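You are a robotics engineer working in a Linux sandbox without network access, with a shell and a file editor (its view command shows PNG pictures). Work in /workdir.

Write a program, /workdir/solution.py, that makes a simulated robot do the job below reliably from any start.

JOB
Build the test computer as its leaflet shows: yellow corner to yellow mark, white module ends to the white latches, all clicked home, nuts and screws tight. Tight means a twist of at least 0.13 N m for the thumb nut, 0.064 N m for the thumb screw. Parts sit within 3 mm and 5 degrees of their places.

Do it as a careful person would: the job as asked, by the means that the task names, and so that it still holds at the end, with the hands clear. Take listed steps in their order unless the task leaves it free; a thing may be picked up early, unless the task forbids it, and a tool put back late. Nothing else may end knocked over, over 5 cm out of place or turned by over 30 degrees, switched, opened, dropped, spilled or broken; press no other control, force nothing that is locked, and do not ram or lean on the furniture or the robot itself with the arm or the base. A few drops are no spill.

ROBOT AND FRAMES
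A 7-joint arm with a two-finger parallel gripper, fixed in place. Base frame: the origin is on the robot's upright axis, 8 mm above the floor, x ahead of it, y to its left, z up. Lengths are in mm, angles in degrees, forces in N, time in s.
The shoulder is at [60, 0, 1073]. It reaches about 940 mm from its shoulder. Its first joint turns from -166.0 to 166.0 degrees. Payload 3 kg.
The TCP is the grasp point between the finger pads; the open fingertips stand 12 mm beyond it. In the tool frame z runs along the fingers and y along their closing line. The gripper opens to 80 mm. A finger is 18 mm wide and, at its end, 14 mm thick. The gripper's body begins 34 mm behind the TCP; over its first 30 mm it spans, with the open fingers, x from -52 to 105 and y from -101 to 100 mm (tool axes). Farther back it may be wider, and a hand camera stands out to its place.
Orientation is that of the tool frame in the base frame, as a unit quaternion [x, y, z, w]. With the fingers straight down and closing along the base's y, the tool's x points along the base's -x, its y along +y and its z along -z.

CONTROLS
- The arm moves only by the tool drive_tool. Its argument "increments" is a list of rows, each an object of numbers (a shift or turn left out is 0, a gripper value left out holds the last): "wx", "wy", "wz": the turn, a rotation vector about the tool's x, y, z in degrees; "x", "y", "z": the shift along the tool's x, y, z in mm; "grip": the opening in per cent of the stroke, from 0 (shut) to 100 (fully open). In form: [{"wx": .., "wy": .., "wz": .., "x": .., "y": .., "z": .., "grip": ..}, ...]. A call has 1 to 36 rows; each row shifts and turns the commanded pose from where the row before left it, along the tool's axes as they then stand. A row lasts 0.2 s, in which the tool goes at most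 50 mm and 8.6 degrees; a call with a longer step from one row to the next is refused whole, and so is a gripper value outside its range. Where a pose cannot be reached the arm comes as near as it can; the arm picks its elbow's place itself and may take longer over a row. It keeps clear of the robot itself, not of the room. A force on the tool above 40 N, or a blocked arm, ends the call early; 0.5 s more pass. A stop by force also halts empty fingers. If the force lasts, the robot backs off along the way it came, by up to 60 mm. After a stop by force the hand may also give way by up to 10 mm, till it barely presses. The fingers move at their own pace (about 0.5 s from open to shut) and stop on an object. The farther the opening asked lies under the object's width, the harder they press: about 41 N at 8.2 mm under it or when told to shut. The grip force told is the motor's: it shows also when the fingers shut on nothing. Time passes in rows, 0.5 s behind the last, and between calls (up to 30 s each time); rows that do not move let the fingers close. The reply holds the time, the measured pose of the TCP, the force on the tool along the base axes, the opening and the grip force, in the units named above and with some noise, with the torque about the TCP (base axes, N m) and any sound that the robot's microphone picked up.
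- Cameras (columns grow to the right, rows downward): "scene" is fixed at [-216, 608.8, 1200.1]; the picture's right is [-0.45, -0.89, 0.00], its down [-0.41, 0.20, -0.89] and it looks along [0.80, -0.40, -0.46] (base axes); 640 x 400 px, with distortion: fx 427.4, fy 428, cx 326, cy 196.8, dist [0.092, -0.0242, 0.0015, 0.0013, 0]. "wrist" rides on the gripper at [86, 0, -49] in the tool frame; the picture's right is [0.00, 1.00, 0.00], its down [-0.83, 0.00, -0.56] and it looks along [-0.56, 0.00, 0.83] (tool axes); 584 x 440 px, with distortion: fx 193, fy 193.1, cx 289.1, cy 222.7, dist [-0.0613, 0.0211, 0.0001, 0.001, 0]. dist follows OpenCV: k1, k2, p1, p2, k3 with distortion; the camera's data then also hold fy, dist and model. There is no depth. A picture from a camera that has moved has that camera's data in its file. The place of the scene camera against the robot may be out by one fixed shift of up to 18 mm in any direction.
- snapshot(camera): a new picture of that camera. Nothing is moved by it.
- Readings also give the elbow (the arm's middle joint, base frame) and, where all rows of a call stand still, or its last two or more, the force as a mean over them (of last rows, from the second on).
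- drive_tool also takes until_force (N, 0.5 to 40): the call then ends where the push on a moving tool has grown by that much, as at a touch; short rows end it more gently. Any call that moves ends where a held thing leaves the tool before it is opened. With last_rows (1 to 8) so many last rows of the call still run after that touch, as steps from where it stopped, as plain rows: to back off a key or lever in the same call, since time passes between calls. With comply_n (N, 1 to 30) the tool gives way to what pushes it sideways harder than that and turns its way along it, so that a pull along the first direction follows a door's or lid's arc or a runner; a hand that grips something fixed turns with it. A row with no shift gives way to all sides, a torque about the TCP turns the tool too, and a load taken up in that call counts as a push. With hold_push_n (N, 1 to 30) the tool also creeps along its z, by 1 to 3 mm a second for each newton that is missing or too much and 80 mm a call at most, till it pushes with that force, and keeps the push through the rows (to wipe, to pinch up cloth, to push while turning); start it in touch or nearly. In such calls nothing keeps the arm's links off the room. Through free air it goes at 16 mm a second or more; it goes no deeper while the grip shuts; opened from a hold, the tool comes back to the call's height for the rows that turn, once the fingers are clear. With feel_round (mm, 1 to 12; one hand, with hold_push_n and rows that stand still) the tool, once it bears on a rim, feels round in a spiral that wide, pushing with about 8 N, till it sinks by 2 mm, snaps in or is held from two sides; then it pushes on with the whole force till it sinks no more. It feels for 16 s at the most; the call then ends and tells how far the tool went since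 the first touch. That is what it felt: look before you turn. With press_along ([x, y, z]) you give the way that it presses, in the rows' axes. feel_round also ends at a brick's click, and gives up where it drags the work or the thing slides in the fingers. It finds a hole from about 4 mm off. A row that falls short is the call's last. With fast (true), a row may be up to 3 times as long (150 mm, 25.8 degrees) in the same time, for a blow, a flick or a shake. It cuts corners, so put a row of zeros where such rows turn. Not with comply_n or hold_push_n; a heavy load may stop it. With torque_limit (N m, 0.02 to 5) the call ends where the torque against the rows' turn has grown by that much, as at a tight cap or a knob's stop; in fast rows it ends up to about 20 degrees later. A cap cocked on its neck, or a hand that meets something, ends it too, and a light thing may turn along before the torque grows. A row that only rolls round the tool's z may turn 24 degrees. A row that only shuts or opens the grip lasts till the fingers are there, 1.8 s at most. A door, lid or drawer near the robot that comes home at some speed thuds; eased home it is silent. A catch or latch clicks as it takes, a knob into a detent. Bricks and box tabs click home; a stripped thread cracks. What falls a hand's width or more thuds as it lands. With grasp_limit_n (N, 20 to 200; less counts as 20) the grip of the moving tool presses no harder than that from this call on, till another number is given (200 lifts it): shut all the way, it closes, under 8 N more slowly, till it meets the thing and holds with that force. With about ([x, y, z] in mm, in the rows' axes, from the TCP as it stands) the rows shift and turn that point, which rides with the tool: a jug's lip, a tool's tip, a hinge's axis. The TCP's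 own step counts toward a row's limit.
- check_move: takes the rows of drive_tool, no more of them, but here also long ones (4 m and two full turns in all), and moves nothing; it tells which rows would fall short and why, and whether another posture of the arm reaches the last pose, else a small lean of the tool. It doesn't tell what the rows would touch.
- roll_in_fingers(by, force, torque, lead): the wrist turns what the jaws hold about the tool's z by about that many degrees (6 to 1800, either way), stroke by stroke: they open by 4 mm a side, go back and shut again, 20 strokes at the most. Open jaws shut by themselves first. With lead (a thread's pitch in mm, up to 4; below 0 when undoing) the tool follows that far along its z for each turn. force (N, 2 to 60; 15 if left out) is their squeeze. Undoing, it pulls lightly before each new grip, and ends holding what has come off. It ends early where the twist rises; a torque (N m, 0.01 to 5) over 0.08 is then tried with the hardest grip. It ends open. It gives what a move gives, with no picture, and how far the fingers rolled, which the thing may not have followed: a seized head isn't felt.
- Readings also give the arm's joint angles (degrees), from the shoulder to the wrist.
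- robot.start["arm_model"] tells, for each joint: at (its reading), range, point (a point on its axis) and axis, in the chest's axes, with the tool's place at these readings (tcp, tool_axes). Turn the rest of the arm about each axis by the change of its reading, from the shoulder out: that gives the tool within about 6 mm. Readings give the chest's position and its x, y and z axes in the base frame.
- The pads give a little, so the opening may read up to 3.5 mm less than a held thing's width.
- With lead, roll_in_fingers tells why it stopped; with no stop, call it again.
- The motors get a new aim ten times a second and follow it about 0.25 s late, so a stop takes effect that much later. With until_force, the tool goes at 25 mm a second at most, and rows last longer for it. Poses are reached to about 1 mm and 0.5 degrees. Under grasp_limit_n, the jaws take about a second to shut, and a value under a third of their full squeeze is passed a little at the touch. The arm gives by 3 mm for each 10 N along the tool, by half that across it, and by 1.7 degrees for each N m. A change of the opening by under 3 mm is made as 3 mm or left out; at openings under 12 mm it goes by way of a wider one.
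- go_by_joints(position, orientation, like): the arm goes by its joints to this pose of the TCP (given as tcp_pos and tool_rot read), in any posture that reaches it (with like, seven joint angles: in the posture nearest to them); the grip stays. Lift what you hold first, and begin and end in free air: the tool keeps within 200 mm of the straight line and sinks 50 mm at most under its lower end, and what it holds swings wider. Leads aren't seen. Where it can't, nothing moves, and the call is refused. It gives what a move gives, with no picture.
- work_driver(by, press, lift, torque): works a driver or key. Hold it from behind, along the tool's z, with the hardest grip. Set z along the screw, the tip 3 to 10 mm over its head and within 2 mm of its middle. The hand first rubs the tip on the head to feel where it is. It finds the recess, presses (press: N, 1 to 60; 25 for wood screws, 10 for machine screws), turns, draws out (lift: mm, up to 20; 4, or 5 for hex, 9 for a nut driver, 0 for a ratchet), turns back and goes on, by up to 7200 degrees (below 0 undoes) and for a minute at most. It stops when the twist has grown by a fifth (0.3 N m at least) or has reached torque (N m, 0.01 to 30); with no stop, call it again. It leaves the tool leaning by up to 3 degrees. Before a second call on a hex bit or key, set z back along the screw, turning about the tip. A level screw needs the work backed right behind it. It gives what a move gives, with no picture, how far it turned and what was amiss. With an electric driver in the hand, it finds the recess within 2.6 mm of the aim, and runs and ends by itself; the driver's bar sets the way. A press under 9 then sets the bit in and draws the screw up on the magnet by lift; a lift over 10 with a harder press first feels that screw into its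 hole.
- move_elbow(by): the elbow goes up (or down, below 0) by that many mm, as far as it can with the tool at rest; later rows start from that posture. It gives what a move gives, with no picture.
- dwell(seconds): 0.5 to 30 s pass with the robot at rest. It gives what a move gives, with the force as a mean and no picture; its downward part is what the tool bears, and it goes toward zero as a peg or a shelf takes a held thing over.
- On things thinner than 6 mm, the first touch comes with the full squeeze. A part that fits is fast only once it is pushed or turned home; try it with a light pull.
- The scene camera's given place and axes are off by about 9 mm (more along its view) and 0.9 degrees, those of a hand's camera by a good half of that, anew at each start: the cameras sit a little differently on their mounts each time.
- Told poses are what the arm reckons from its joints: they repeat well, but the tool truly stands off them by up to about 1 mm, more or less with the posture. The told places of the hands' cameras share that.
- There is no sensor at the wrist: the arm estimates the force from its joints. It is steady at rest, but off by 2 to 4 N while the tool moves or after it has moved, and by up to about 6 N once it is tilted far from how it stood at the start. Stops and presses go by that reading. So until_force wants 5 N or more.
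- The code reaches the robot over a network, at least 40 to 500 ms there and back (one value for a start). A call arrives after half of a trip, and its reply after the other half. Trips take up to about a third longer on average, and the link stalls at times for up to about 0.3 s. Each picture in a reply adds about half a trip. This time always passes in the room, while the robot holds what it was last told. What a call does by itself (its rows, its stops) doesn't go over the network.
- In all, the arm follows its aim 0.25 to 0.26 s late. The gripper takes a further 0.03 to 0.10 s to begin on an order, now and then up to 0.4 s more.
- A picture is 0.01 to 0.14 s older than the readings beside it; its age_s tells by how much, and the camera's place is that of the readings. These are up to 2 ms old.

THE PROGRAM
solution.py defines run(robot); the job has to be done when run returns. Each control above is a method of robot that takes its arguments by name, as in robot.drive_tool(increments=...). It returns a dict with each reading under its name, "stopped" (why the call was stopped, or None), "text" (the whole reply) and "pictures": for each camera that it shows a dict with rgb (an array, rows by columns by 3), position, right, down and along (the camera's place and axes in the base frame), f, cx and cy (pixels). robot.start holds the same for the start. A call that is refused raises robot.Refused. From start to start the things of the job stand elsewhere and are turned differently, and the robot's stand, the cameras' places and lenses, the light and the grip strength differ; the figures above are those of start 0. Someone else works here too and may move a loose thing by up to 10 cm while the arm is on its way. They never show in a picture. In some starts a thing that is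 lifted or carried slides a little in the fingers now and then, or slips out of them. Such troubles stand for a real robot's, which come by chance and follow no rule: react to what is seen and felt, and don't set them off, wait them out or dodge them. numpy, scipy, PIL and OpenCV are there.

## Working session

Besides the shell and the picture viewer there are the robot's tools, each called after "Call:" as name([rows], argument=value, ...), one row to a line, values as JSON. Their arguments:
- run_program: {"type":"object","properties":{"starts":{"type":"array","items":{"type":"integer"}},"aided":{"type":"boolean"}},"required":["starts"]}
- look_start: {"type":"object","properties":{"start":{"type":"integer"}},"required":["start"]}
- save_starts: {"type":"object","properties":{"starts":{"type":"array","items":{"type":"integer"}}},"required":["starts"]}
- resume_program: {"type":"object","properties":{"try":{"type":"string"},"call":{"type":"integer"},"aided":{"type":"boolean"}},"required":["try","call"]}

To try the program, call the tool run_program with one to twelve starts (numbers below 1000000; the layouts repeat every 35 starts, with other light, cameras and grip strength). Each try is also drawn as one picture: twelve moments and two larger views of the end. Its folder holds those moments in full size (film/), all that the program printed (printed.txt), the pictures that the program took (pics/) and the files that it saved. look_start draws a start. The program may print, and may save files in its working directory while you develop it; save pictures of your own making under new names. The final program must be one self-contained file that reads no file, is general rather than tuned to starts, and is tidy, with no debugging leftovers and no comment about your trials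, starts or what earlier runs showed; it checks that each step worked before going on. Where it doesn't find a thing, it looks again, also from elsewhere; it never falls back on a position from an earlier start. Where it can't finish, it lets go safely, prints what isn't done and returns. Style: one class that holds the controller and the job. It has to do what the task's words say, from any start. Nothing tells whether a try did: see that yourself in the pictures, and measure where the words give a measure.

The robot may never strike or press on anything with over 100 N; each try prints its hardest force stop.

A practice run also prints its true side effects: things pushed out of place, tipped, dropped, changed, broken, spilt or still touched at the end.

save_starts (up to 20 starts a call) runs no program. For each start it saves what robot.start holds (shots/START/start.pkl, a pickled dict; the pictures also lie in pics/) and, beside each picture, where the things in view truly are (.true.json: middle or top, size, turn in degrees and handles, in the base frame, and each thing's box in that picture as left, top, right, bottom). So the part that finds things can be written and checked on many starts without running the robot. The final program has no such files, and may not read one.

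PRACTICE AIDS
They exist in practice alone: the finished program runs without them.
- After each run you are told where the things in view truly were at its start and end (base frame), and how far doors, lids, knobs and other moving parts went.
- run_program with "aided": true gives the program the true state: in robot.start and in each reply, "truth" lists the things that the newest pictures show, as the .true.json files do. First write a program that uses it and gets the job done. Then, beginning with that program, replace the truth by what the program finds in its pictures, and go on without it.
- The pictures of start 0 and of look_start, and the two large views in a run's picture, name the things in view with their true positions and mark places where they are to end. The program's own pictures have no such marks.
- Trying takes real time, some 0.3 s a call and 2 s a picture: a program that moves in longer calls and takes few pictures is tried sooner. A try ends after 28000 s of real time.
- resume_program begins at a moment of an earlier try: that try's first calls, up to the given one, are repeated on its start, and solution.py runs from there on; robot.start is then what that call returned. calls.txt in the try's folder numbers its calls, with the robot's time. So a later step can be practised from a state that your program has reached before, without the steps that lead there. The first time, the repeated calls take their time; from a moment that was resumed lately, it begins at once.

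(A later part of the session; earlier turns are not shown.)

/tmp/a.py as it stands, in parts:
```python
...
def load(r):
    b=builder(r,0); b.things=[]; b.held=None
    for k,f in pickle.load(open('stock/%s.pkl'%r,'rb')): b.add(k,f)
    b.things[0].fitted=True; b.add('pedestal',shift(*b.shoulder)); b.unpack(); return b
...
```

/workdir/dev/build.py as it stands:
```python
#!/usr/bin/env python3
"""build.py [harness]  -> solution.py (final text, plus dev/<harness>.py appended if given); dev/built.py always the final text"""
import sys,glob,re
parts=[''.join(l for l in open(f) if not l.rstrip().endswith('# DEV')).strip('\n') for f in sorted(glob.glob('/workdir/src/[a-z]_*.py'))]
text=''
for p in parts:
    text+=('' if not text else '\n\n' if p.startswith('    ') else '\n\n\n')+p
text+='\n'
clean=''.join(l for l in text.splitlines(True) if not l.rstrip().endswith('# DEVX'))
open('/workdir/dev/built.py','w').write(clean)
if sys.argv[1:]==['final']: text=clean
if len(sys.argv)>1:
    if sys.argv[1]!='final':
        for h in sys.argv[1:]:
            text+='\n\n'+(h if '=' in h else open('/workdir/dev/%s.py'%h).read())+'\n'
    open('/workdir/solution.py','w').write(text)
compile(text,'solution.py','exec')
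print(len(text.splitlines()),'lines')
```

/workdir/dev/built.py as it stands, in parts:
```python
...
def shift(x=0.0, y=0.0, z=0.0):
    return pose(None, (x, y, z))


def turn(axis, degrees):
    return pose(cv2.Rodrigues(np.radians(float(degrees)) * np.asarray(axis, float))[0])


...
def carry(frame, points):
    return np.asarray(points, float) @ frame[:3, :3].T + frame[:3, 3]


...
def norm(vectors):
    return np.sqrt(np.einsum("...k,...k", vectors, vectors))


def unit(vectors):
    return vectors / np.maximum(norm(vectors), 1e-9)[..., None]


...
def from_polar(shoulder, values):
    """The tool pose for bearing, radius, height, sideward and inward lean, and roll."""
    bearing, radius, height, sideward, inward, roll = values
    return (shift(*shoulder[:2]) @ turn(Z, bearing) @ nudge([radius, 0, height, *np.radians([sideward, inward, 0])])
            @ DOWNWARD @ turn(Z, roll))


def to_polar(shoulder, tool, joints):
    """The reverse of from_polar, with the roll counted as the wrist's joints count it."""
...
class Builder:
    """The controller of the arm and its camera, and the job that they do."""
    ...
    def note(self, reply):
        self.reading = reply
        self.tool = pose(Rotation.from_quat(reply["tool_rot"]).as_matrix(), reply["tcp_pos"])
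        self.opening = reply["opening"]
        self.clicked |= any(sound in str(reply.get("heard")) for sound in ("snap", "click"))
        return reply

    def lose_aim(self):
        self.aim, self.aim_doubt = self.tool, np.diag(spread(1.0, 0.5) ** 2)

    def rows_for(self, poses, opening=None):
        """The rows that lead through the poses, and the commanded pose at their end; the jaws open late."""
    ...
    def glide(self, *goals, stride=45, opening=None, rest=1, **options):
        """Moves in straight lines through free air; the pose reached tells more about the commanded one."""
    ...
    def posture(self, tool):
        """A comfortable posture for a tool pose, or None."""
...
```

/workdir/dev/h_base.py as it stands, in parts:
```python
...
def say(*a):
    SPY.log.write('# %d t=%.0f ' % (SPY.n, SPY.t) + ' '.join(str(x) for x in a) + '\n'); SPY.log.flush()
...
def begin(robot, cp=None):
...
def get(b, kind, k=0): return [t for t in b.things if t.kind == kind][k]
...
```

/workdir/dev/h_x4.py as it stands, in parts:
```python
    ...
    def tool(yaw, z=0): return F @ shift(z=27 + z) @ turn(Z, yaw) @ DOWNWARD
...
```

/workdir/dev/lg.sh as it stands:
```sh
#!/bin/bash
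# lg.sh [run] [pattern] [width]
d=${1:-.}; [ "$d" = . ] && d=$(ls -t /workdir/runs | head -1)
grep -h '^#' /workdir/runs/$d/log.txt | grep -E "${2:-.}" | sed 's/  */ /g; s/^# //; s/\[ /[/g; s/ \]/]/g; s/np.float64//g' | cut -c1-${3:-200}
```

```bash
cd /workdir; grep -n '^def ' src/a_geom.py src/b_vision.py | sed 's/src\///; s/def //' | cut -d: -f3 | tr '\n' ' '; echo; sed -n '/^def make_view/,/^def project/p' src/a_geom.py | grep -v '^$'; sed -n '/^def in_sight/,/^def fit_shape/p' src/b_vision.py | grep -v '^$'
```

```text
pose(rotation=None, position=(0, 0, 0)) shift(x=0.0, y=0.0, z=0.0) turn(axis, degrees) inverse(frame) carry(frame, points) nudge(step) step_of(frame) adjoint(frame) apart(first, second) between(first, second, share) norm(vectors) unit(vectors) heading(vector) axes_from(z, x) make_view(picture) distort(lens, x, y) to_pixels(view, local) project(view, points) rays(view, pixels) on_level(view, pixels, height) sample(image, pixels, manner=cv2.INTER_LINEAR) all_pixels(view, stride) free_range(view, pixels) ramp(values, edge, width) colours(view, pixels) tones(values, gains) likeness(colour, paint) showing(colour, paint) evidence(colour, paint) block(x, y, z, paint, edges=True) rod(x, y, diameter, z, paint, edges=True) about(middle, width) make_shape(solids, spacing=2.5) cast(shape, eye, ways, grow=0.0) screen(shape, frame) in_sight(view, points, screens, grow=1.0, slack=3.0) cover_of(view, shape, frame) edge_points(shape, eye) visible_edges(view, shape, frame, screens=()) match_edges(view, edges, reach) edge_rows(view, frame, edges) edge_weights(edges, misses, reach) spread(shift_mm, turn_degrees) solve_edges(found, rows, reach, doubt, gone) fit_shape(views, shape, frame, doubt, anchor=None, reaches=(8, 5, 3, 2, 2), screens=(), expected=None) skin(shape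, spacing) distance_to(shape, points) outline(shape) gap(first, first_frame, second, second_frame, limit) blobs(mask, least) fit_mount(views, shape, frame, error, reaches) patches(shape) exposed(view, shape, frames, screens=()) agreement(views, shape, frames, screens=()) search_shape(views, shape, frames, doubt, rounds=9, keep=4) 
def make_view(picture):
    """A picture with its camera's data; its image holds the colours and their local contrast."""
    axes = np.column_stack([picture[name] for name in ("right", "down", "along")])
    told = pose(Rotation.from_matrix(axes).as_matrix(), picture["position"])
    smooth = cv2.GaussianBlur(np.asarray(picture["rgb"], np.float32), (0, 0), 0.6)
    grey = np.log(smooth.mean(2) + 12)
    detail = np.abs(cv2.GaussianBlur(grey, (0, 0), 0.6) - cv2.GaussianBlur(grey, (0, 0), 2.0))
    image = (np.dstack([smooth, 100 * cv2.GaussianBlur(detail, (0, 0), 1.2)]) * 200).astype(np.uint16)
    return Record(image=image, size=np.array(image.shape[1::-1]), told=told, eye=told, cover=None,
                  gains=np.float32(0.55 / 200 / np.median(smooth)),
                  focal=np.array([picture["f"], picture.get("fy", picture["f"])]),
                  centre=np.array([picture["cx"], picture["cy"]]),
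                  lens=[float(value) for value in picture.get("dist", np.zeros(5))])
def distort(lens, x, y):
    r2 = np.minimum(x * x + y * y, 4.0)
    gain = 1 + r2 * (lens[0] + r2 * (lens[1] + r2 * lens[4])) + 2 * lens[2] * y + 2 * lens[3] * x
    return x * gain + lens[3] * r2, y * gain + lens[2] * r2
def to_pixels(view, local):
    """Pixels of points that are given in the camera's frame."""
    x, y, depth = local[..., 0], local[..., 1], local[..., 2]
    scale = 1 / np.maximum(depth, 0.1 * (np.abs(x) + np.abs(y)) + 1e-3)
    pixels = np.empty(local.shape[:-1] + (2,), local.dtype)
    for axis, flat in enumerate(distort(view.lens, x * scale, y * scale)):
        pixels[..., axis] = flat * float(view.focal[axis]) + float(view.centre[axis])
    return pixels
def project(view, points):
def in_sight(view, points, screens, grow=1.0, slack=3.0):
    """Which points lie in the picture with neither the hand nor one of the screens before them."""
    pixels, eye = project(view, points), view.eye[:3, 3]
    lengths = norm(points - eye)
    inside = (pixels > 4) & (pixels < view.size - 5)
    seen = inside[:, 0] & inside[:, 1] & (free_range(view, pixels) > lengths - 3)
    if screens and seen.any():
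        ways = (points - eye) / lengths[:, None]
        balls = np.array([each.ball for each in screens])
        middles = balls[:, :3] - eye
        near = (middles @ ways.T) ** 2 > (norm(middles) ** 2 - (balls[:, 3] + grow) ** 2)[:, None]
        for k in np.flatnonzero(near.any(1)):
            index = np.flatnonzero(seen & near[k])
            shape, back = screens[k].shape, screens[k].back
            ends = carry(back, np.vstack([eye, points[index] - slack * ways[index]])).T - shape.middle[:, None]
            if np.all(np.maximum(ends.min(1), -ends.max(1)) < shape.size / 2 + grow):
                first = cast(shape, carry(back, eye), ways[index] @ back[:3, :3].T, grow)[0]
                seen[index] = first > lengths[index] - slack
    return seen
def cover_of(view, shape, frame):
    """For every second pixel, how far away a shape lies there."""
    ways = rays(view, all_pixels(view, 2)) @ frame[:3, :3]
    eye = carry(inverse(frame), view.eye[:3, 3])
    ranges = [cast(shape, eye, part, 0.5)[0] for part in np.array_split(ways.reshape(-1, 3), 10)]
    return np.concatenate(ranges).reshape(ways.shape[:2]).astype(np.float32)
# ---------------------------------------------------------------- fitting shapes to pictures
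def edge_points(shape, eye):
    low, size = shape.low[shape.owner], (shape.high - shape.low)[shape.owner]
    points = low + size * shape.share
    toward = eye[:2] - points[:, :2]
    swing = np.arccos(np.minimum(size[:, 0] / 2 / np.maximum(norm(toward), 1e-6), 1))
    angle = np.arctan2(toward[:, 1], toward[:, 0]) + shape.flank * swing
    points[:, :2] += (np.abs(shape.flank) * size[:, 0] / 2)[:, None] * np.c_[np.cos(angle), np.sin(angle)]
    return points
def visible_edges(view, shape, frame, screens=()):
    """The edge points of a shape that the view should show, with the paints on their two sides."""
    eye = carry(inverse(frame), view.eye[:3, 3])
    points = edge_points(shape, eye)
    index = np.flatnonzero(cast(shape, eye, unit(points - eye), -0.02)[0] > norm(points - eye) - 0.3)
    index = index[in_sight(view, carry(frame, points[index]), screens)]
    points, tangent = points[index], shape.tangent[index]
    way = unit(points - eye)
    across = unit(np.cross(tangent, way))
    sides = [cast(shape, eye, unit(way + side * across * 0.9 / view.focal[0])) for side in (-1, 1)]
    paints = np.array([np.where(side[1] < 0, BEYOND, shape.paint[side[1]]) for side in sides])
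    crease = paints[0] == paints[1]
    keep = (~crease | (sides[0][2] != sides[1][2])) & (norm(np.cross(tangent, way)) > 0.2)
    pixels = project(view, carry(frame, points))
    along = unit(project(view, carry(frame, points + 0.1 * tangent)) - pixels)
    normal = np.c_[-along[:, 1], along[:, 0]]
    normal *= np.sign(np.sum(normal * (project(view, carry(frame, points + 0.1 * across)) - pixels), 1))[:, None]
    return Record(index=index[keep], points=points[keep], pixels=pixels[keep], normal=normal[keep],
                  paints=paints[:, keep], crease=crease[keep])
def match_edges(view, edges, reach):
    """Seeks each edge along its normal; adds how far off it lies, in pixels, and how well it shows."""
    steps = np.arange(-np.ceil(reach) - 2, np.ceil(reach) + 2.1, 0.5)
    lines = edges.pixels[:, None] + edges.normal[:, None] * steps[:, None]
    sideways = (edges.normal[:, ::-1] * (0.7, -0.7))[:, None]
    values = sum(sample(view.image, lines + side * sideways) * np.float32(0.5) for side in (-1, 1))
    colour = tones(values, view.gains)
    change = (values[:, 4:-2, :3] - values[:, 2:-4, :3]) * view.gains
    slope = np.sqrt(np.abs(1.5 * norm(change) ** 2 - 3.5 * (change @ np.full(3, 1 / 3)) ** 2))
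    slope *= 0.7 / (0.2 + colour[2].mean(1, keepdims=True))
    warm = np.any(edges.paints == PAINTS.index("nickel"), axis=0) & ~edges.crease
    warmth = np.log(values[warm, :, :3] + 800) @ (1, -0.5, -0.5)
    slope[warm] = np.hypot(0.7 * slope[warm], 2.0 * (warmth[:, 4:-2] - warmth[:, 2:-4]))
    fits = np.ones((2,) + slope.shape)
    for paint in np.unique(edges.paints[edges.paints < BEYOND]):
        for side, near in ((0, np.s_[:-6]), (1, np.s_[6:])):
            rows = edges.paints[side] == paint
            fits[side, rows] = 0.12 + 0.88 * likeness(colour[:, rows, near], PAINTS[paint])
            if paint < len(HUES):
                rows = (edges.paints[side] == BEYOND) & (edges.paints[1 - side] == paint)
                fits[side, rows] = 1 - 0.6 * likeness(colour[:, rows, near], PAINTS[paint])
    peak = (slope[:, 1:-1] >= slope[:, :-2]) & (slope[:, 1:-1] > slope[:, 2:])
    clear = np.maximum(slope - 0.006, 0)
    quality = (clear / (clear + 0.025) * fits[0] * fits[1])[:, 1:-1] * peak
    best = np.argmax(quality * np.exp(-0.5 * (steps[4:-4] / reach) ** 2), axis=1)
    row = np.arange(len(best))
    before, top, after = (slope[row, best + k] for k in range(3))
    edges.offset = steps[4:-4][best] + 0.25 * np.clip((after - before) / (2 * top - before - after + 1e-9), -1, 1)
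    edges.quality = quality[row, best]
    return edges
def edge_rows(view, frame, edges):
    """How the edge offsets change with a small motion of the shape in its own frame."""
    seen = inverse(view.eye) @ frame
    base = to_pixels(view, carry(seen, edges.points))
    slide = np.column_stack([np.sum((to_pixels(view, carry(seen, edges.points + 0.01 * axis)) - base)
                                    * edges.normal, 1) / 0.01 for axis in np.eye(3)])
    return np.hstack([slide, np.cross(edges.points, slide)])
def edge_weights(edges, misses, reach):
    scale = max(0.45, 0.35 * reach)
    return edges.quality * np.where(edges.crease, 0.4, 1.0) / (1 + (misses / scale) ** 2) ** 2
def spread(shift_mm, turn_degrees):
    """Standard deviations of a pose along and about three axes."""
    return np.r_[np.ones(3) * shift_mm, np.radians(np.ones(3) * turn_degrees)]
def solve_edges(found, rows, reach, doubt, gone):
    """The step that brings matched edges together, heedless of outliers, and the share that then fit."""
    edges = Record(**{name: np.concatenate([getattr(each, name) for each in found])
                      for name in ("offset", "quality", "crease")})
    step = np.zeros(len(doubt))
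    if len(rows) < 8:
        return step, 0.0
    for width in (3, 1.5, 1, 1):
        weights = edge_weights(edges, edges.offset - rows @ step, reach * width)
        step = np.linalg.solve((rows.T * weights) @ rows + np.diag(doubt ** -2.0),
                               (rows.T * weights) @ edges.offset - gone / doubt ** 2)
    close = edges.quality * np.exp(-0.5 * ((edges.offset - rows @ step) / 0.7) ** 2)
    return step, np.average(close, weights=np.where(edges.crease, 0.2, 1.0))
def fit_shape(views, shape, frame, doubt, anchor=None, reaches=(8, 5, 3, 2, 2), screens=(), expected=None):
```

```bash
cd /workdir; p(){ awk -v a=$2 -v b=$3 '$1>=a && $1<=b' runs/030_start$1/log.txt | grep -v '^#' | sed -E "s/'(force|mean force|ft_torque|opening|grip_force|t)': (\[[^]]*\]|[0-9.]+),? ?//g; s/\{'increments': //; s/([0-9]\.[0-9]{2})[0-9]+/\1/g" | cut -c1-${4:-330}; }; p 6 867 874; echo; p 4 221 223; echo; p 21 929 930;  p 1 931 932; echo; p 2 918 920; dev/L.py 030_start2 987 1075 | cut -c1-250
```

```text
867 [1757] check_move '19 rows grip None'} -> {'would fall short': "row 9, 10, 11, 12, 13 (row 9: the arm would meet the robot's body; short by 6.0 mm and 4.0 degrees; another posture of the arm reaches the last pose)"}
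868 [1758] check_move '21 rows grip None'} -> {'would fall short': "row 9, 11, 12, 13, 14 (row 9: the arm would meet the robot's body; short by 7.0 mm and 4.0 degrees; another posture of the arm reaches the last pose)"}
869 [1758] check_move '21 rows grip None'} -> {'would fall short': "row 8, 9, 10, 11, 12, 13, 14, 15, 16, 17, 18, 19, 20, 21 (row 8: the arm would meet the robot's body; short by 7.0 mm and 6.0 degrees; another posture of the arm reaches the last pose)"}
870 [1759] check_move '26 rows grip None'} -> {'would fall short': "row 9, 10, 11, 12, 13, 14, 15, 16, 21, 22, 23, 24, 25, 26 (row 9: the arm would meet the robot's body; short by 6.0 mm and 5.0 degrees; another posture of the arm reaches the last pose)"}
871 [1759] check_move '26 rows grip None'} -> {'would fall short': "row 10, 11, 12, 13, 14, 15, 16, 18, 19, 20, 21, 22, 23, 24, 25, 26 (row 10: the arm would meet the robot's body; short by 8.0 mm and 8.0 degrees; another posture of the arm reaches the last pose)"}
872 [1760] check_move '22 rows grip None'} -> {'would fall short': "row 14, 16 (row 14: the arm would meet the robot's body; short by 9.0 mm and 1.0 degrees; another posture of the arm reaches the last pose)"}
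873 [1761] drive_tool '6 rows grip None'} -> {'tcp_pos': [-71.5, 494.4, 1047.7], 'joint angles': [141.0, -15.1, -36.4, 142.4, -19.3, 30.9, 48.1]}
874 go_by_joints REFUSED it found no way there; nothing moved

221 [272] snapshot {'camera': 'wrist'} -> {}
222 [278] drive_tool '7 rows grip None'} -> {'tcp_pos': [512.0, 313.5, 1059.9], 'joint angles': [-37.4, -3.0, 65.0, 124.3, 34.6, 55.9, 83.6]}
223 go_by_joints REFUSED it found no way there; nothing moved

929 [1773] check_move '19 rows grip None'} -> {'every row is in reach': ''}
930 [1776] drive_tool '21 rows grip 17.0'} -> {'tcp_pos': [-81.5, 511.0, 750.8], 'joint angles': [110.5, 60.6, 19.5, 102.8, -88.6, 107.9, 76.6]}
931 [1906] check_move '19 rows grip None'} -> {'every row is in reach': ''}
932 [1909] drive_tool '21 rows grip 31.87'} -> {'tcp_pos': [39.2, 482.7, 738.3], 'joint angles': [110.8, 55.7, 6.9, 113.5, -83.0, 97.3, 79.6]}

918 [1813] check_move '29 rows grip None'} -> {'every row is in reach': ''}
919 [1816] drive_tool '36 rows grip 100.0'} -> {'tcp_pos': [48.9, 421.6, 881.0], 'joint angles': [-8.5, 76.5, 89.0, 152.1, -94.4, 69.5, 82.3]}
920 [1820] drive_tool '23 rows grip 100.0'} -> {'tcp_pos': [56.5, 397.6, 884.7], 'joint angles': [-71.6, 5.2, 163.9, 167.3, 11.3, -0.8, 119.9], 'out of reach, approached as far as the arm can': 'row 17 (row 17: joint 3, 7 at its end (1 is at the shoulder); short by 3.0 mm and 7.0 degrees)'}
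cp987
996:net4.86@391,-154,-17 FIT147(0,0,54;-90,0,180)->-98,45 996:BY JOINTS 18.0 h0.0 1000:! the net is not where it was [pick] cp1001
1001:BY JOINTS 13.7 1003:! the force on the tool passed its limit at 104 N (the readings are from after the stop)[next_move, examine, close_views, look, travel, go_by_joints] cp1005
1015:snd2.39@-232,116,-10 MOVE383(-7,90,68;90,0,90)->112,-152 h1.56 c1.2/1.5 cp1034
1043:snd2.36@113,-152,-18 FIT222(0,2,62;-90,-15,180)->-138,45 h0.0 1046:! the snd is not where it was [pick] cp1047
1056:gfx2.32@-400,-159,-9 FIT352(-6,0,58;-90,0,180)->-58,45 h0.0 1059:! the gfx is not where it was [pick] cp1060
1069:snd2.15@113,-151,-17 FIT255(0,2,62;-90,-15,180)->-138,45 h0.0 1072:! the snd is not where it was [pick] cp1073
```

```bash
cd /workdir; sed -n '150,190p' src/c_models.py
```

```text
        angle(axis4, axis6, axis5), (angle(axis5, z, axis6) + 1.5) % (2 * np.pi) - 1.5, last]))
    slack = np.minimum(joints - limits[:, 0], limits[:, 1] - joints).min(1)
    real = (np.abs(stretch) < 1) & (np.abs(cosine[:, 0]) < 1) & (slack > 0)
    swivel = np.degrees(angle(unit(np.cross(Z, wrist)), axis4, unit(wrist)))
    elbow = UPPER_ARM * axis3 + ELBOW_OFFSET * np.cross(axis4, axis3)
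    return Record(joints=joints[real], slack=slack[real], swivel=swivel[real],
                  wrist=wrist[real] + shoulder, elbow=elbow[real] + shoulder)


DOWNWARD = pose(np.diag([-1.0, 1.0, -1.0]))


def from_polar(shoulder, values):
    """The tool pose for bearing, radius, height, sideward and inward lean, and roll."""
    bearing, radius, height, sideward, inward, roll = values
    return (shift(*shoulder[:2]) @ turn(Z, bearing) @ nudge([radius, 0, height, *np.radians([sideward, inward, 0])])
            @ DOWNWARD @ turn(Z, roll))


def to_polar(shoulder, tool, joints):
    """The reverse of from_polar, with the roll counted as the wrist's joints count it."""
    place = tool[:3, 3] - shoulder
    z = turn(Z, -heading(place))[:3, :3] @ tool[:3, 2]
    lean = unit(np.cross(z, Z)) * np.degrees(np.arccos(np.clip(-z[2], -1, 1)))
    roll = joints[6] + joints[4] * np.cos(np.radians(joints[5]))
    values = np.array([heading(place), norm(place[:2]), tool[2, 3], lean[0], lean[1], roll])
    values[5] += heading((inverse(from_polar(shoulder, values)) @ tool)[:, 0])
    return values


def subdivide(poses, stride, swing=7.8):
    """Evenly spaced poses from the first of the given ones through the others."""
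    steps = []
    for start, end in zip(poses, poses[1:]):
        count = max(1, int(np.ceil(max(np.divide(apart(start, end), (stride, swing))))))
        steps += [between(start, end, (k + 1) / count) for k in range(count)]
    return steps
```

```bash
cd /workdir/dev; cat > t18.py <<'EOF'
from d import *
import re
st=pickle.load(open('/workdir/shots/0/start.pkl','rb')); m=st['arm_model']; print(m['range']); print(np.round(m['point'],1).tolist(), st['chest position'])
def fk(q):
    T=np.eye(4); P=[]
    for k in range(7):
        P.append(carry(T,m['point'][k])); T=T@shift(*m['point'][k])@turn(np.array(m['axis'][k]),q[k]-m['at'][k])@shift(*-np.array(m['point'][k]))
    return np.array(P),T
def swivel(q):
    P,_=fk(q); s,e,w=P[1],P[3],P[5]; n=unit(np.cross(e-s,w-e)); r=unit(np.cross(Z,w-s)); return np.degrees(np.arctan2(np.cross(r,n)@unit(w-s),r@n)),(e-s)[2]
if __name__=='__main__':
  for s in (1,2,4,6,8,9,21,23):
    rows=[]
    for l in open(f'/workdir/runs/030_start{s}/log.txt'):
        j=re.search(r"'joint angles': (\[[^\]]*\])",l)
        if j and l[0]!='#': q=eval(j.group(1)); rows.append((int(l.split()[0]),*swivel(q),*q))
    R=np.array(rows); print(s,'swivel pct',np.percentile(np.abs(R[:,1]),[50,90,99,100]).round(),'min elbow z',R[:,2].min().round(),'j3',np.percentile(np.abs(R[:,5]),[50,90,100]).round(),'jumps',[(int(a[0]),int(b[1]),int(a[1])) for a,b in zip(R[1:],R) if abs(a[1])>abs(b[1])+22][:6])
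EOF
python3 t18.py; cd ..; python3 -c "
import cv2,glob
f=sorted(glob.glob('runs/030_start2/film/*')); print(f[-4:]); print(cv2.imread(f[-1]).shape, cv2.imread('runs/030_start2/film.png').shape)"
```

```text
[[-164.0, 164.0], [-99.0, 99.0], [-164.0, 164.0], [6.0, 174.0], [-164.0, 164.0], [-33.0, 179.0], [-209.0, 119.0]]
[[60.0, 0.0, 0.0], [60.0, 0.0, 0.0], [-143.2, 47.4, 237.3], [-85.8, 23.0, 291.3], [281.9, -95.1, 220.2], [281.9, -95.1, 220.2], [366.2, -120.3, 113.1]] [0.1, -0.1, 1073.0]
1 swivel pct [ 5. 14. 30. 38.] min elbow z 20.0 j3 [10. 23. 44.] jumps [(305, 0, 27), (717, 4, 30)]
2 swivel pct [14. 32. 78. 79.] min elbow z -12.0 j3 [ 29.  56. 164.] jumps [(99, -8, -31), (165, -13, -39), (851, 8, 44), (897, 17, 72), (1112, 2, 31), (1128, -2, 31)]
4 swivel pct [14. 80. 83. 83.] min elbow z 27.0 j3 [ 31.  86. 112.] jumps [(139, 1, 27), (169, 22, 52), (241, 8, 42), (583, -1, 29), (775, 17, 42), (941, 6, 52)]
6 swivel pct [ 7. 14. 26. 35.] min elbow z 10.0 j3 [18. 36. 52.] jumps [(100, -7, -31), (145, -11, -34)]
8 swivel pct [ 9. 23. 41. 41.] min elbow z 5.0 j3 [19. 32. 51.] jumps [(112, -10, -33), (919, 0, 41)]
9 swivel pct [ 4. 17. 46. 55.] min elbow z 11.0 j3 [11. 34. 76.] jumps [(181, -11, -53), (634, 1, 25)]
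21 swivel pct [ 8. 25. 44. 46.] min elbow z 52.0 j3 [18. 38. 71.] jumps [(100, -12, -39), (179, -20, -43), (330, -1, 41), (343, 0, 44)]
23 swivel pct [ 6. 23. 43. 43.] min elbow z -7.0 j3 [14. 34. 59.] jumps [(100, -6, -31), (302, -14, -43), (1066, 0, -25)]
['runs/030_start2/film/08_1592s.png', 'runs/030_start2/film/09_1771s.png', 'runs/030_start2/film/10_2181s.png', 'runs/030_start2/film/11_2428s.png']
(400, 640, 3) (1000, 1280, 3)
```

```bash
cd /workdir; cat > dev/h_x6.py <<'EOF'
def run(robot):
    b = begin(robot); rng = np.random.default_rng(int(b.tool[0,3]*10)); out = []
    v0 = to_polar(b.shoulder, b.aim, b.reading["joint angles"])
    while len(out) < 450:
        ang = rng.uniform(0, 95); az = rng.uniform(-2.2, 2.2)
        v = np.array([rng.uniform(-45, 130), 600, b.shoulder[2] + rng.uniform(-340, -60), ang*np.sin(az), -ang*np.cos(az), rng.uniform(-190, 100)])
        if not b.posture(from_polar(b.shoulder, v)): continue
        va = v0.copy(); va[1] = 560
        vals = [va] + [va + s*(v-va) for s in np.linspace(0, 1, 9)[1:]] + [v - [0, d, 0, 0, 0, 0] for d in range(17, 460, 17)]
        path = [from_polar(b.shoulder, x) for x in vals]
        try: r = robot.check_move(increments=b.rows_for(path)[0])
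        except robot.Refused as e: say('REF', e); continue
        out.append((vals, r.get('would fall short')))
    pickle.dump((b.shoulder, b.limits, out), open('probe.pkl', 'wb'))
    b.glide(from_polar(b.shoulder, (10, 500, 1050, 0, 0, 0)))
    for by in (-60, 300, -120, 20, 300, 300):
        r = b.note(b.robot.move_elbow(by=by)); say(by, r['elbow'], r['joint angles'], r['text'][:200])
    b.lose_aim(); b.glide(from_polar(b.shoulder, (10, 500, 1050, 0, 0, -90)), from_polar(b.shoulder, (10, 500, 1050, 40, -20, -150)))
    say(b.reading['elbow'], b.reading['joint angles'])
    r = b.note(b.robot.move_elbow(by=300)); say(r['elbow'], r['joint angles'], r['text'][:200])
EOF
python3 dev/build.py h_base h_x6
```

```text
2091 lines
```

Call:
run_program(starts=[6], aided=true)

```text
start 6: the program ran to its end; ended at 122 s after 459 calls; force stops 0; side effects: none; picture: runs/031_start6/film.png
truly, at the start (base frame, mm): processor middle [543.0, 33.0, 748.0], turned -65.0 degrees; heat sink middle [777.0, 16.0, 753.0], turned -129.0 degrees; thumb nut middle [777.0, 240.0, 741.0], turned 81.0 degrees; thumb nut middle [879.0, 141.0, 741.0], turned 47.0 degrees; cooler fan middle [684.0, -63.0, 740.0], turned 51.0 degrees; long memory module middle [635.0, 183.0, 757.0], turned -47.0 degrees; long memory module middle [653.0, 164.0, 757.0], turned -47.0 degrees; long memory module middle [671.0, 145.0, 757.0], turned -47.0 degrees; long memory module middle [689.0, 126.0, 757.0], turned -47.0 degrees; graphics card middle [345.0, 559.0, 773.0], turned -53.0 degrees; network card middle [115.0, 355.0, 738.0], turned 153.0 degrees; sound card middle [296.0, 634.0, 773.0], turned -53.0 degrees; thumb screw middle [231.0, 449.0, 739.0], turned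 -14.0 degrees; thumb screw middle [282.0, 425.0, 739.0], turned -145.0 degrees; thumb screw middle [124.0, 540.0, 739.0], turned -83.0 degrees; boot stick middle [626.0, 4.0, 760.0], turned -16.0 degrees
truly, at the end (base frame, mm): processor middle [543.0, 33.0, 748.0], turned -65.0 degrees; heat sink middle [777.0, 16.0, 753.0], turned -129.0 degrees; thumb nut middle [777.0, 240.0, 741.0], turned 81.0 degrees; thumb nut middle [879.0, 141.0, 741.0], turned 47.0 degrees; cooler fan middle [684.0, -63.0, 740.0], turned 51.0 degrees; long memory module middle [635.0, 183.0, 757.0], turned -47.0 degrees; long memory module middle [653.0, 164.0, 757.0], turned -47.0 degrees; long memory module middle [671.0, 145.0, 757.0], turned -47.0 degrees; long memory module middle [689.0, 126.0, 757.0], turned -47.0 degrees; graphics card middle [345.0, 559.0, 773.0], turned -53.0 degrees; network card middle [115.0, 355.0, 738.0], turned 153.0 degrees; sound card middle [296.0, 634.0, 773.0], turned -53.0 degrees; thumb screw middle [231.0, 449.0, 739.0], turned -14.0 degrees; thumb screw middle [282.0, 425.0, 739.0], turned -145.0 degrees; boot stick middle [626.0, 4.0, 760.0], turned -16.0 degrees; processor rest middle [543.0, 33.0, 739.0], turned -65.0 degrees
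```

```bash
cd /workdir; dev/lg.sh . '' 230; cat > dev/t19.py <<'EOF'
from d import *
import re,collections
sh,lim,out=pickle.load(open('/workdir/runs/031_start6/probe.pkl','rb')); b=Builder.__new__(Builder); b.shoulder=sh; b.limits=lim
C=collections.Counter(); rows=[]
for vals,txt in out:
    if not txt: C['ok']+=1; continue
    m=re.search(r'\(row (\d+): ([^;]*)',txt); k=int(m.group(1))-1; C[m.group(2)]+=1
    if 'body' in m.group(2):
        T=from_polar(sh,vals[k]); p=b.posture(T)
        if p: rows.append((k,*vals[k],norm((p.wrist-sh)[:2]),(p.wrist-sh)[2],*p.joints))
print(C); np.set_printoptions(precision=0); R=np.array(rows); print(len(R)); print(R[np.argsort(R[:,-2])][::max(1,len(R)//30)].astype(int))
EOF
cd dev; python3 t19.py
```

```text
2 t=105 -60 [153.0, -164.1, 1340.2] [94.5, -36.3, -75.7, 127.3, -38.2, 68.3, 28.3] t: 105.1
3 t=107 300 [113.1, -35.2, 1393.0] [61.6, -10.6, -50.0, 129.4, -9.5, 57.9, 7.1] t: 106.9
4 t=109 -120 [184.0, -220.1, 1280.1] [101.1, -52.9, -75.7, 125.5, -51.9, 79.1, 37.5] t: 109.1
5 t=110 20 [179.0, -213.3, 1289.9] [100.1, -50.3, -75.9, 125.7, -49.9, 77.3, 36.2] t: 110.2
6 t=112 300 [118.8, -61.1, 1388.1] [74.9, -14.8, -62.2, 129.2, -15.3, 58.9, 11.5] t: 112.0
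7 t=113 300 [113.0, -35.8, 1393.0] [62.1, -10.6, -50.4, 129.4, -9.7, 57.9, 7.2] t: 113.3
8 t=119 [107.0, -267.9, 1254.0] [82.5, -57.7, -80.3, 142.4, -24.6, 35.8, -141.4]
9 t=122 [87.9, -23.0, 1398.1] [22.7, -10.5, -22.9, 139.1, 53.9, 50.3, -196.2] t: 121.5
Counter({"the arm would meet the robot's body": 304, 'joint 4 at its end (1 is at the shoulder)': 72, 'ok': 29, 'joint 4, 7 at its end (1 is at the shoulder)': 18, 'joint 2, 4 at its end (1 is at the shoulder)': 12, 'joint 4, 5 at its end (1 is at the shoulder)': 6, 'joint 2, 7 at its end (1 is at the shoulder)': 2, 'joint 1, 7 at its end (1 is at the shoulder)': 2, 'joint 4, 6 at its end (1 is at the shoulder)': 1, 'joint 3, 4, 5 at its end (1 is at the shoulder)': 1, 'joint 3, 4 at its end (1 is at the shoulder)': 1, 'joint 1 at its end (1 is at the shoulder)': 1, 'joint 7 at its end (1 is at the shoulder)': 1})
101
[[  19  118  413  840  -19  -26  -91  287 -106  158   19  -15  157   62  -26 -129]
 [  20  129  396  869   33  -36   55  240 -127   40   38   51  163  -59  -23   69]
 [  30   83  226  771  -11    2   99  256 -116   85   22   26  161  107  -19   18]
 [   8   95  600  737  -22  -19   68  461 -160  133   49  -35  121  -20    0  105]
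 [   6   64  590 1004  -40  -37   73  410   34  152   47  -85  137  -13    6  105]
 [  11  124  549  988  -48  -46 -187  398   55   37  -47   89  139  -74   10  -96]
 [  23  100  345  889   25  -20 -189  245   17  111  -14  -12  168   77   22   96]
 [  26  115  294  824  -13    4    6  240  -29  143   -4  -28  168  -41   24   45]
 [  31  -22  209  736   47  -17   25  215 -138  -94   30   35  166   80   30  -96]
 [  24  101  328  836  -37  -14 -137  269  -28   25   -5   88  163  -76   36  -54]
 [  21  124  379  766  -23   16  -65  374  -84  131   21   -1  142  -32   40  -29]
 [  26  114  294  919  -23    2 -184  233   59  126  -25   -2  169  -33   47 -150]
 [  31  -15  209  762  -56  -22   -9  217 -133   37   23  -12  166  -75   53  111]
 [  24   54  328  786  -61   20   79  361 -142  142   53  -54  142    0   55  105]
 [  33  -37  175  738  -60   11  -51  253 -158   -7   29    2  158  -51   56   36]
 [  20  118  396  783  -44   12 -145  405  -85  130   24    1  137  -49   57  -90]
 [  34  114  158  810   52   18   98  228  -74   92    7   -8  169   39   59   29]
 [  21  123  379  905  -26   18 -120  377   49   71    1   60  143  -26   62  -93]
 [  19  113  413  836  -52    4   16  403  -46  128   18    2  138  -56   63   78]
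 [  30    4  226  808  -63  -18   60  237 -101   42   14    0  166  -67   66 -192]
 [  27  128  277  757   69  -22   22  284 -172   82   33    8  152   70   66  -90]
 [  18  111  430  969  -45    3   46  393   88  135   -1   -7  139  -46   69   90]
 [  26  108  294  765   55  -42   28  247 -155   77   28   -2  160   97   71 -108]
 [  21  122  379  927  -36   20 -154  394   61   79    3   56  140  -33   73 -119]
 [  23  106  345  787  -66   15  -50  398 -128  132   31   -2  136  -49   75   14]
 [  20  112  396  929  -54   10   48  400   38  102    6   29  139  -48   78   99]
 [  35    0  141  847   73   27   23  268  -96  -38   15   -1  161   28   81  -45]
 [  34  -42  158  848   84    4   57  262 -118  -89   20   -1  160   37   84  -29]
 [  34  107  158  909   91    5 -132  253  -88  -12   25   58  164   21   85 -198]
 [  27   91  277  996  -56   12 -151  296   98  118  -18    1  156  -39   88 -105]
 [  29   78  243  803  -94   -6 -117  315 -198  123   39   -1  145  -50   90  -21]
 [  34  -21  158  925   87  -28   54  218  -68  -72    4  -14  171   42   96  -51]
 [  28   74  260  993  -86    0 -119  305   15   98   -4   16  157  -49  103  -51]
 [   8  113  600  744  -72   40 -159  676 -237  132   89   -6   35  -46  119 -141]]
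```

```bash
cd /workdir && wc -l src/*.py && ls dev runs
```

```text
   158 src/a_geom.py
   445 src/b_vision.py
   186 src/c_models.py
   155 src/d_finding.py
   139 src/d_grips.py
   187 src/e_arm.py
   284 src/f_sight.py
   126 src/f_think.py
   201 src/g_hand.py
   108 src/h_job.py
     2 src/z_run.py
  1991 total
dev:
L.py
ba.py
board.pkl
build.py
built.py
d.py
e1.py
e2.py
e3.py
ed.py
f1.py
f2.py
f3.py
f4.py
f5.py
h_base.py
h_full.py
h_resume.py
h_stock.py
h_survey.py
h_x1.py
h_x2.py
h_x3.py
h_x4.py
h_x5.py
h_x6.py
ih.py
lg.sh
m.py
r1.py
r2.py
r3.py
refine.py
s2.pkl
s4.pkl
sh.py
stock
t1.py
t10.py
t11.py
t12.py
t13.py
t14.py
t15.py
t16.py
t17.py
t18.py
t19.py
t2.py
t3.py
t4.py
t5.py
t6.py
t7.py
t8.py
u.py
x0.py

runs:
003_start2
004_start2
005_start2
006_start4
007_start4
008_start4
009_start1
009_start2
010_start0
010_start10
010_start11
010_start12
010_start13
010_start3
010_start4
010_start5
010_start6
010_start7
010_start8
010_start9
011_start11
011_start15
011_start2
011_start22
011_start8
011_start9
012_start0
012_start11
012_start2
012_start22
012_start8
012_start9
013_start22
013_start8
014_start8
015_start22
015_start8
016_start8
017_start8
018_start8
019_start8
020_start8
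021_start8
022_start8
023_start8
024_start8
025_start8
026_start8
027_start14
027_start16
027_start17
027_start18
027_start19
027_start20
027_start24
027_start26
027_start27
027_start28
027_start30
027_start32
028_start6
028_start8
029_start8
030_start1
030_start2
030_start21
030_start23
030_start4
030_start6
030_start8
030_start9
031_start6
```

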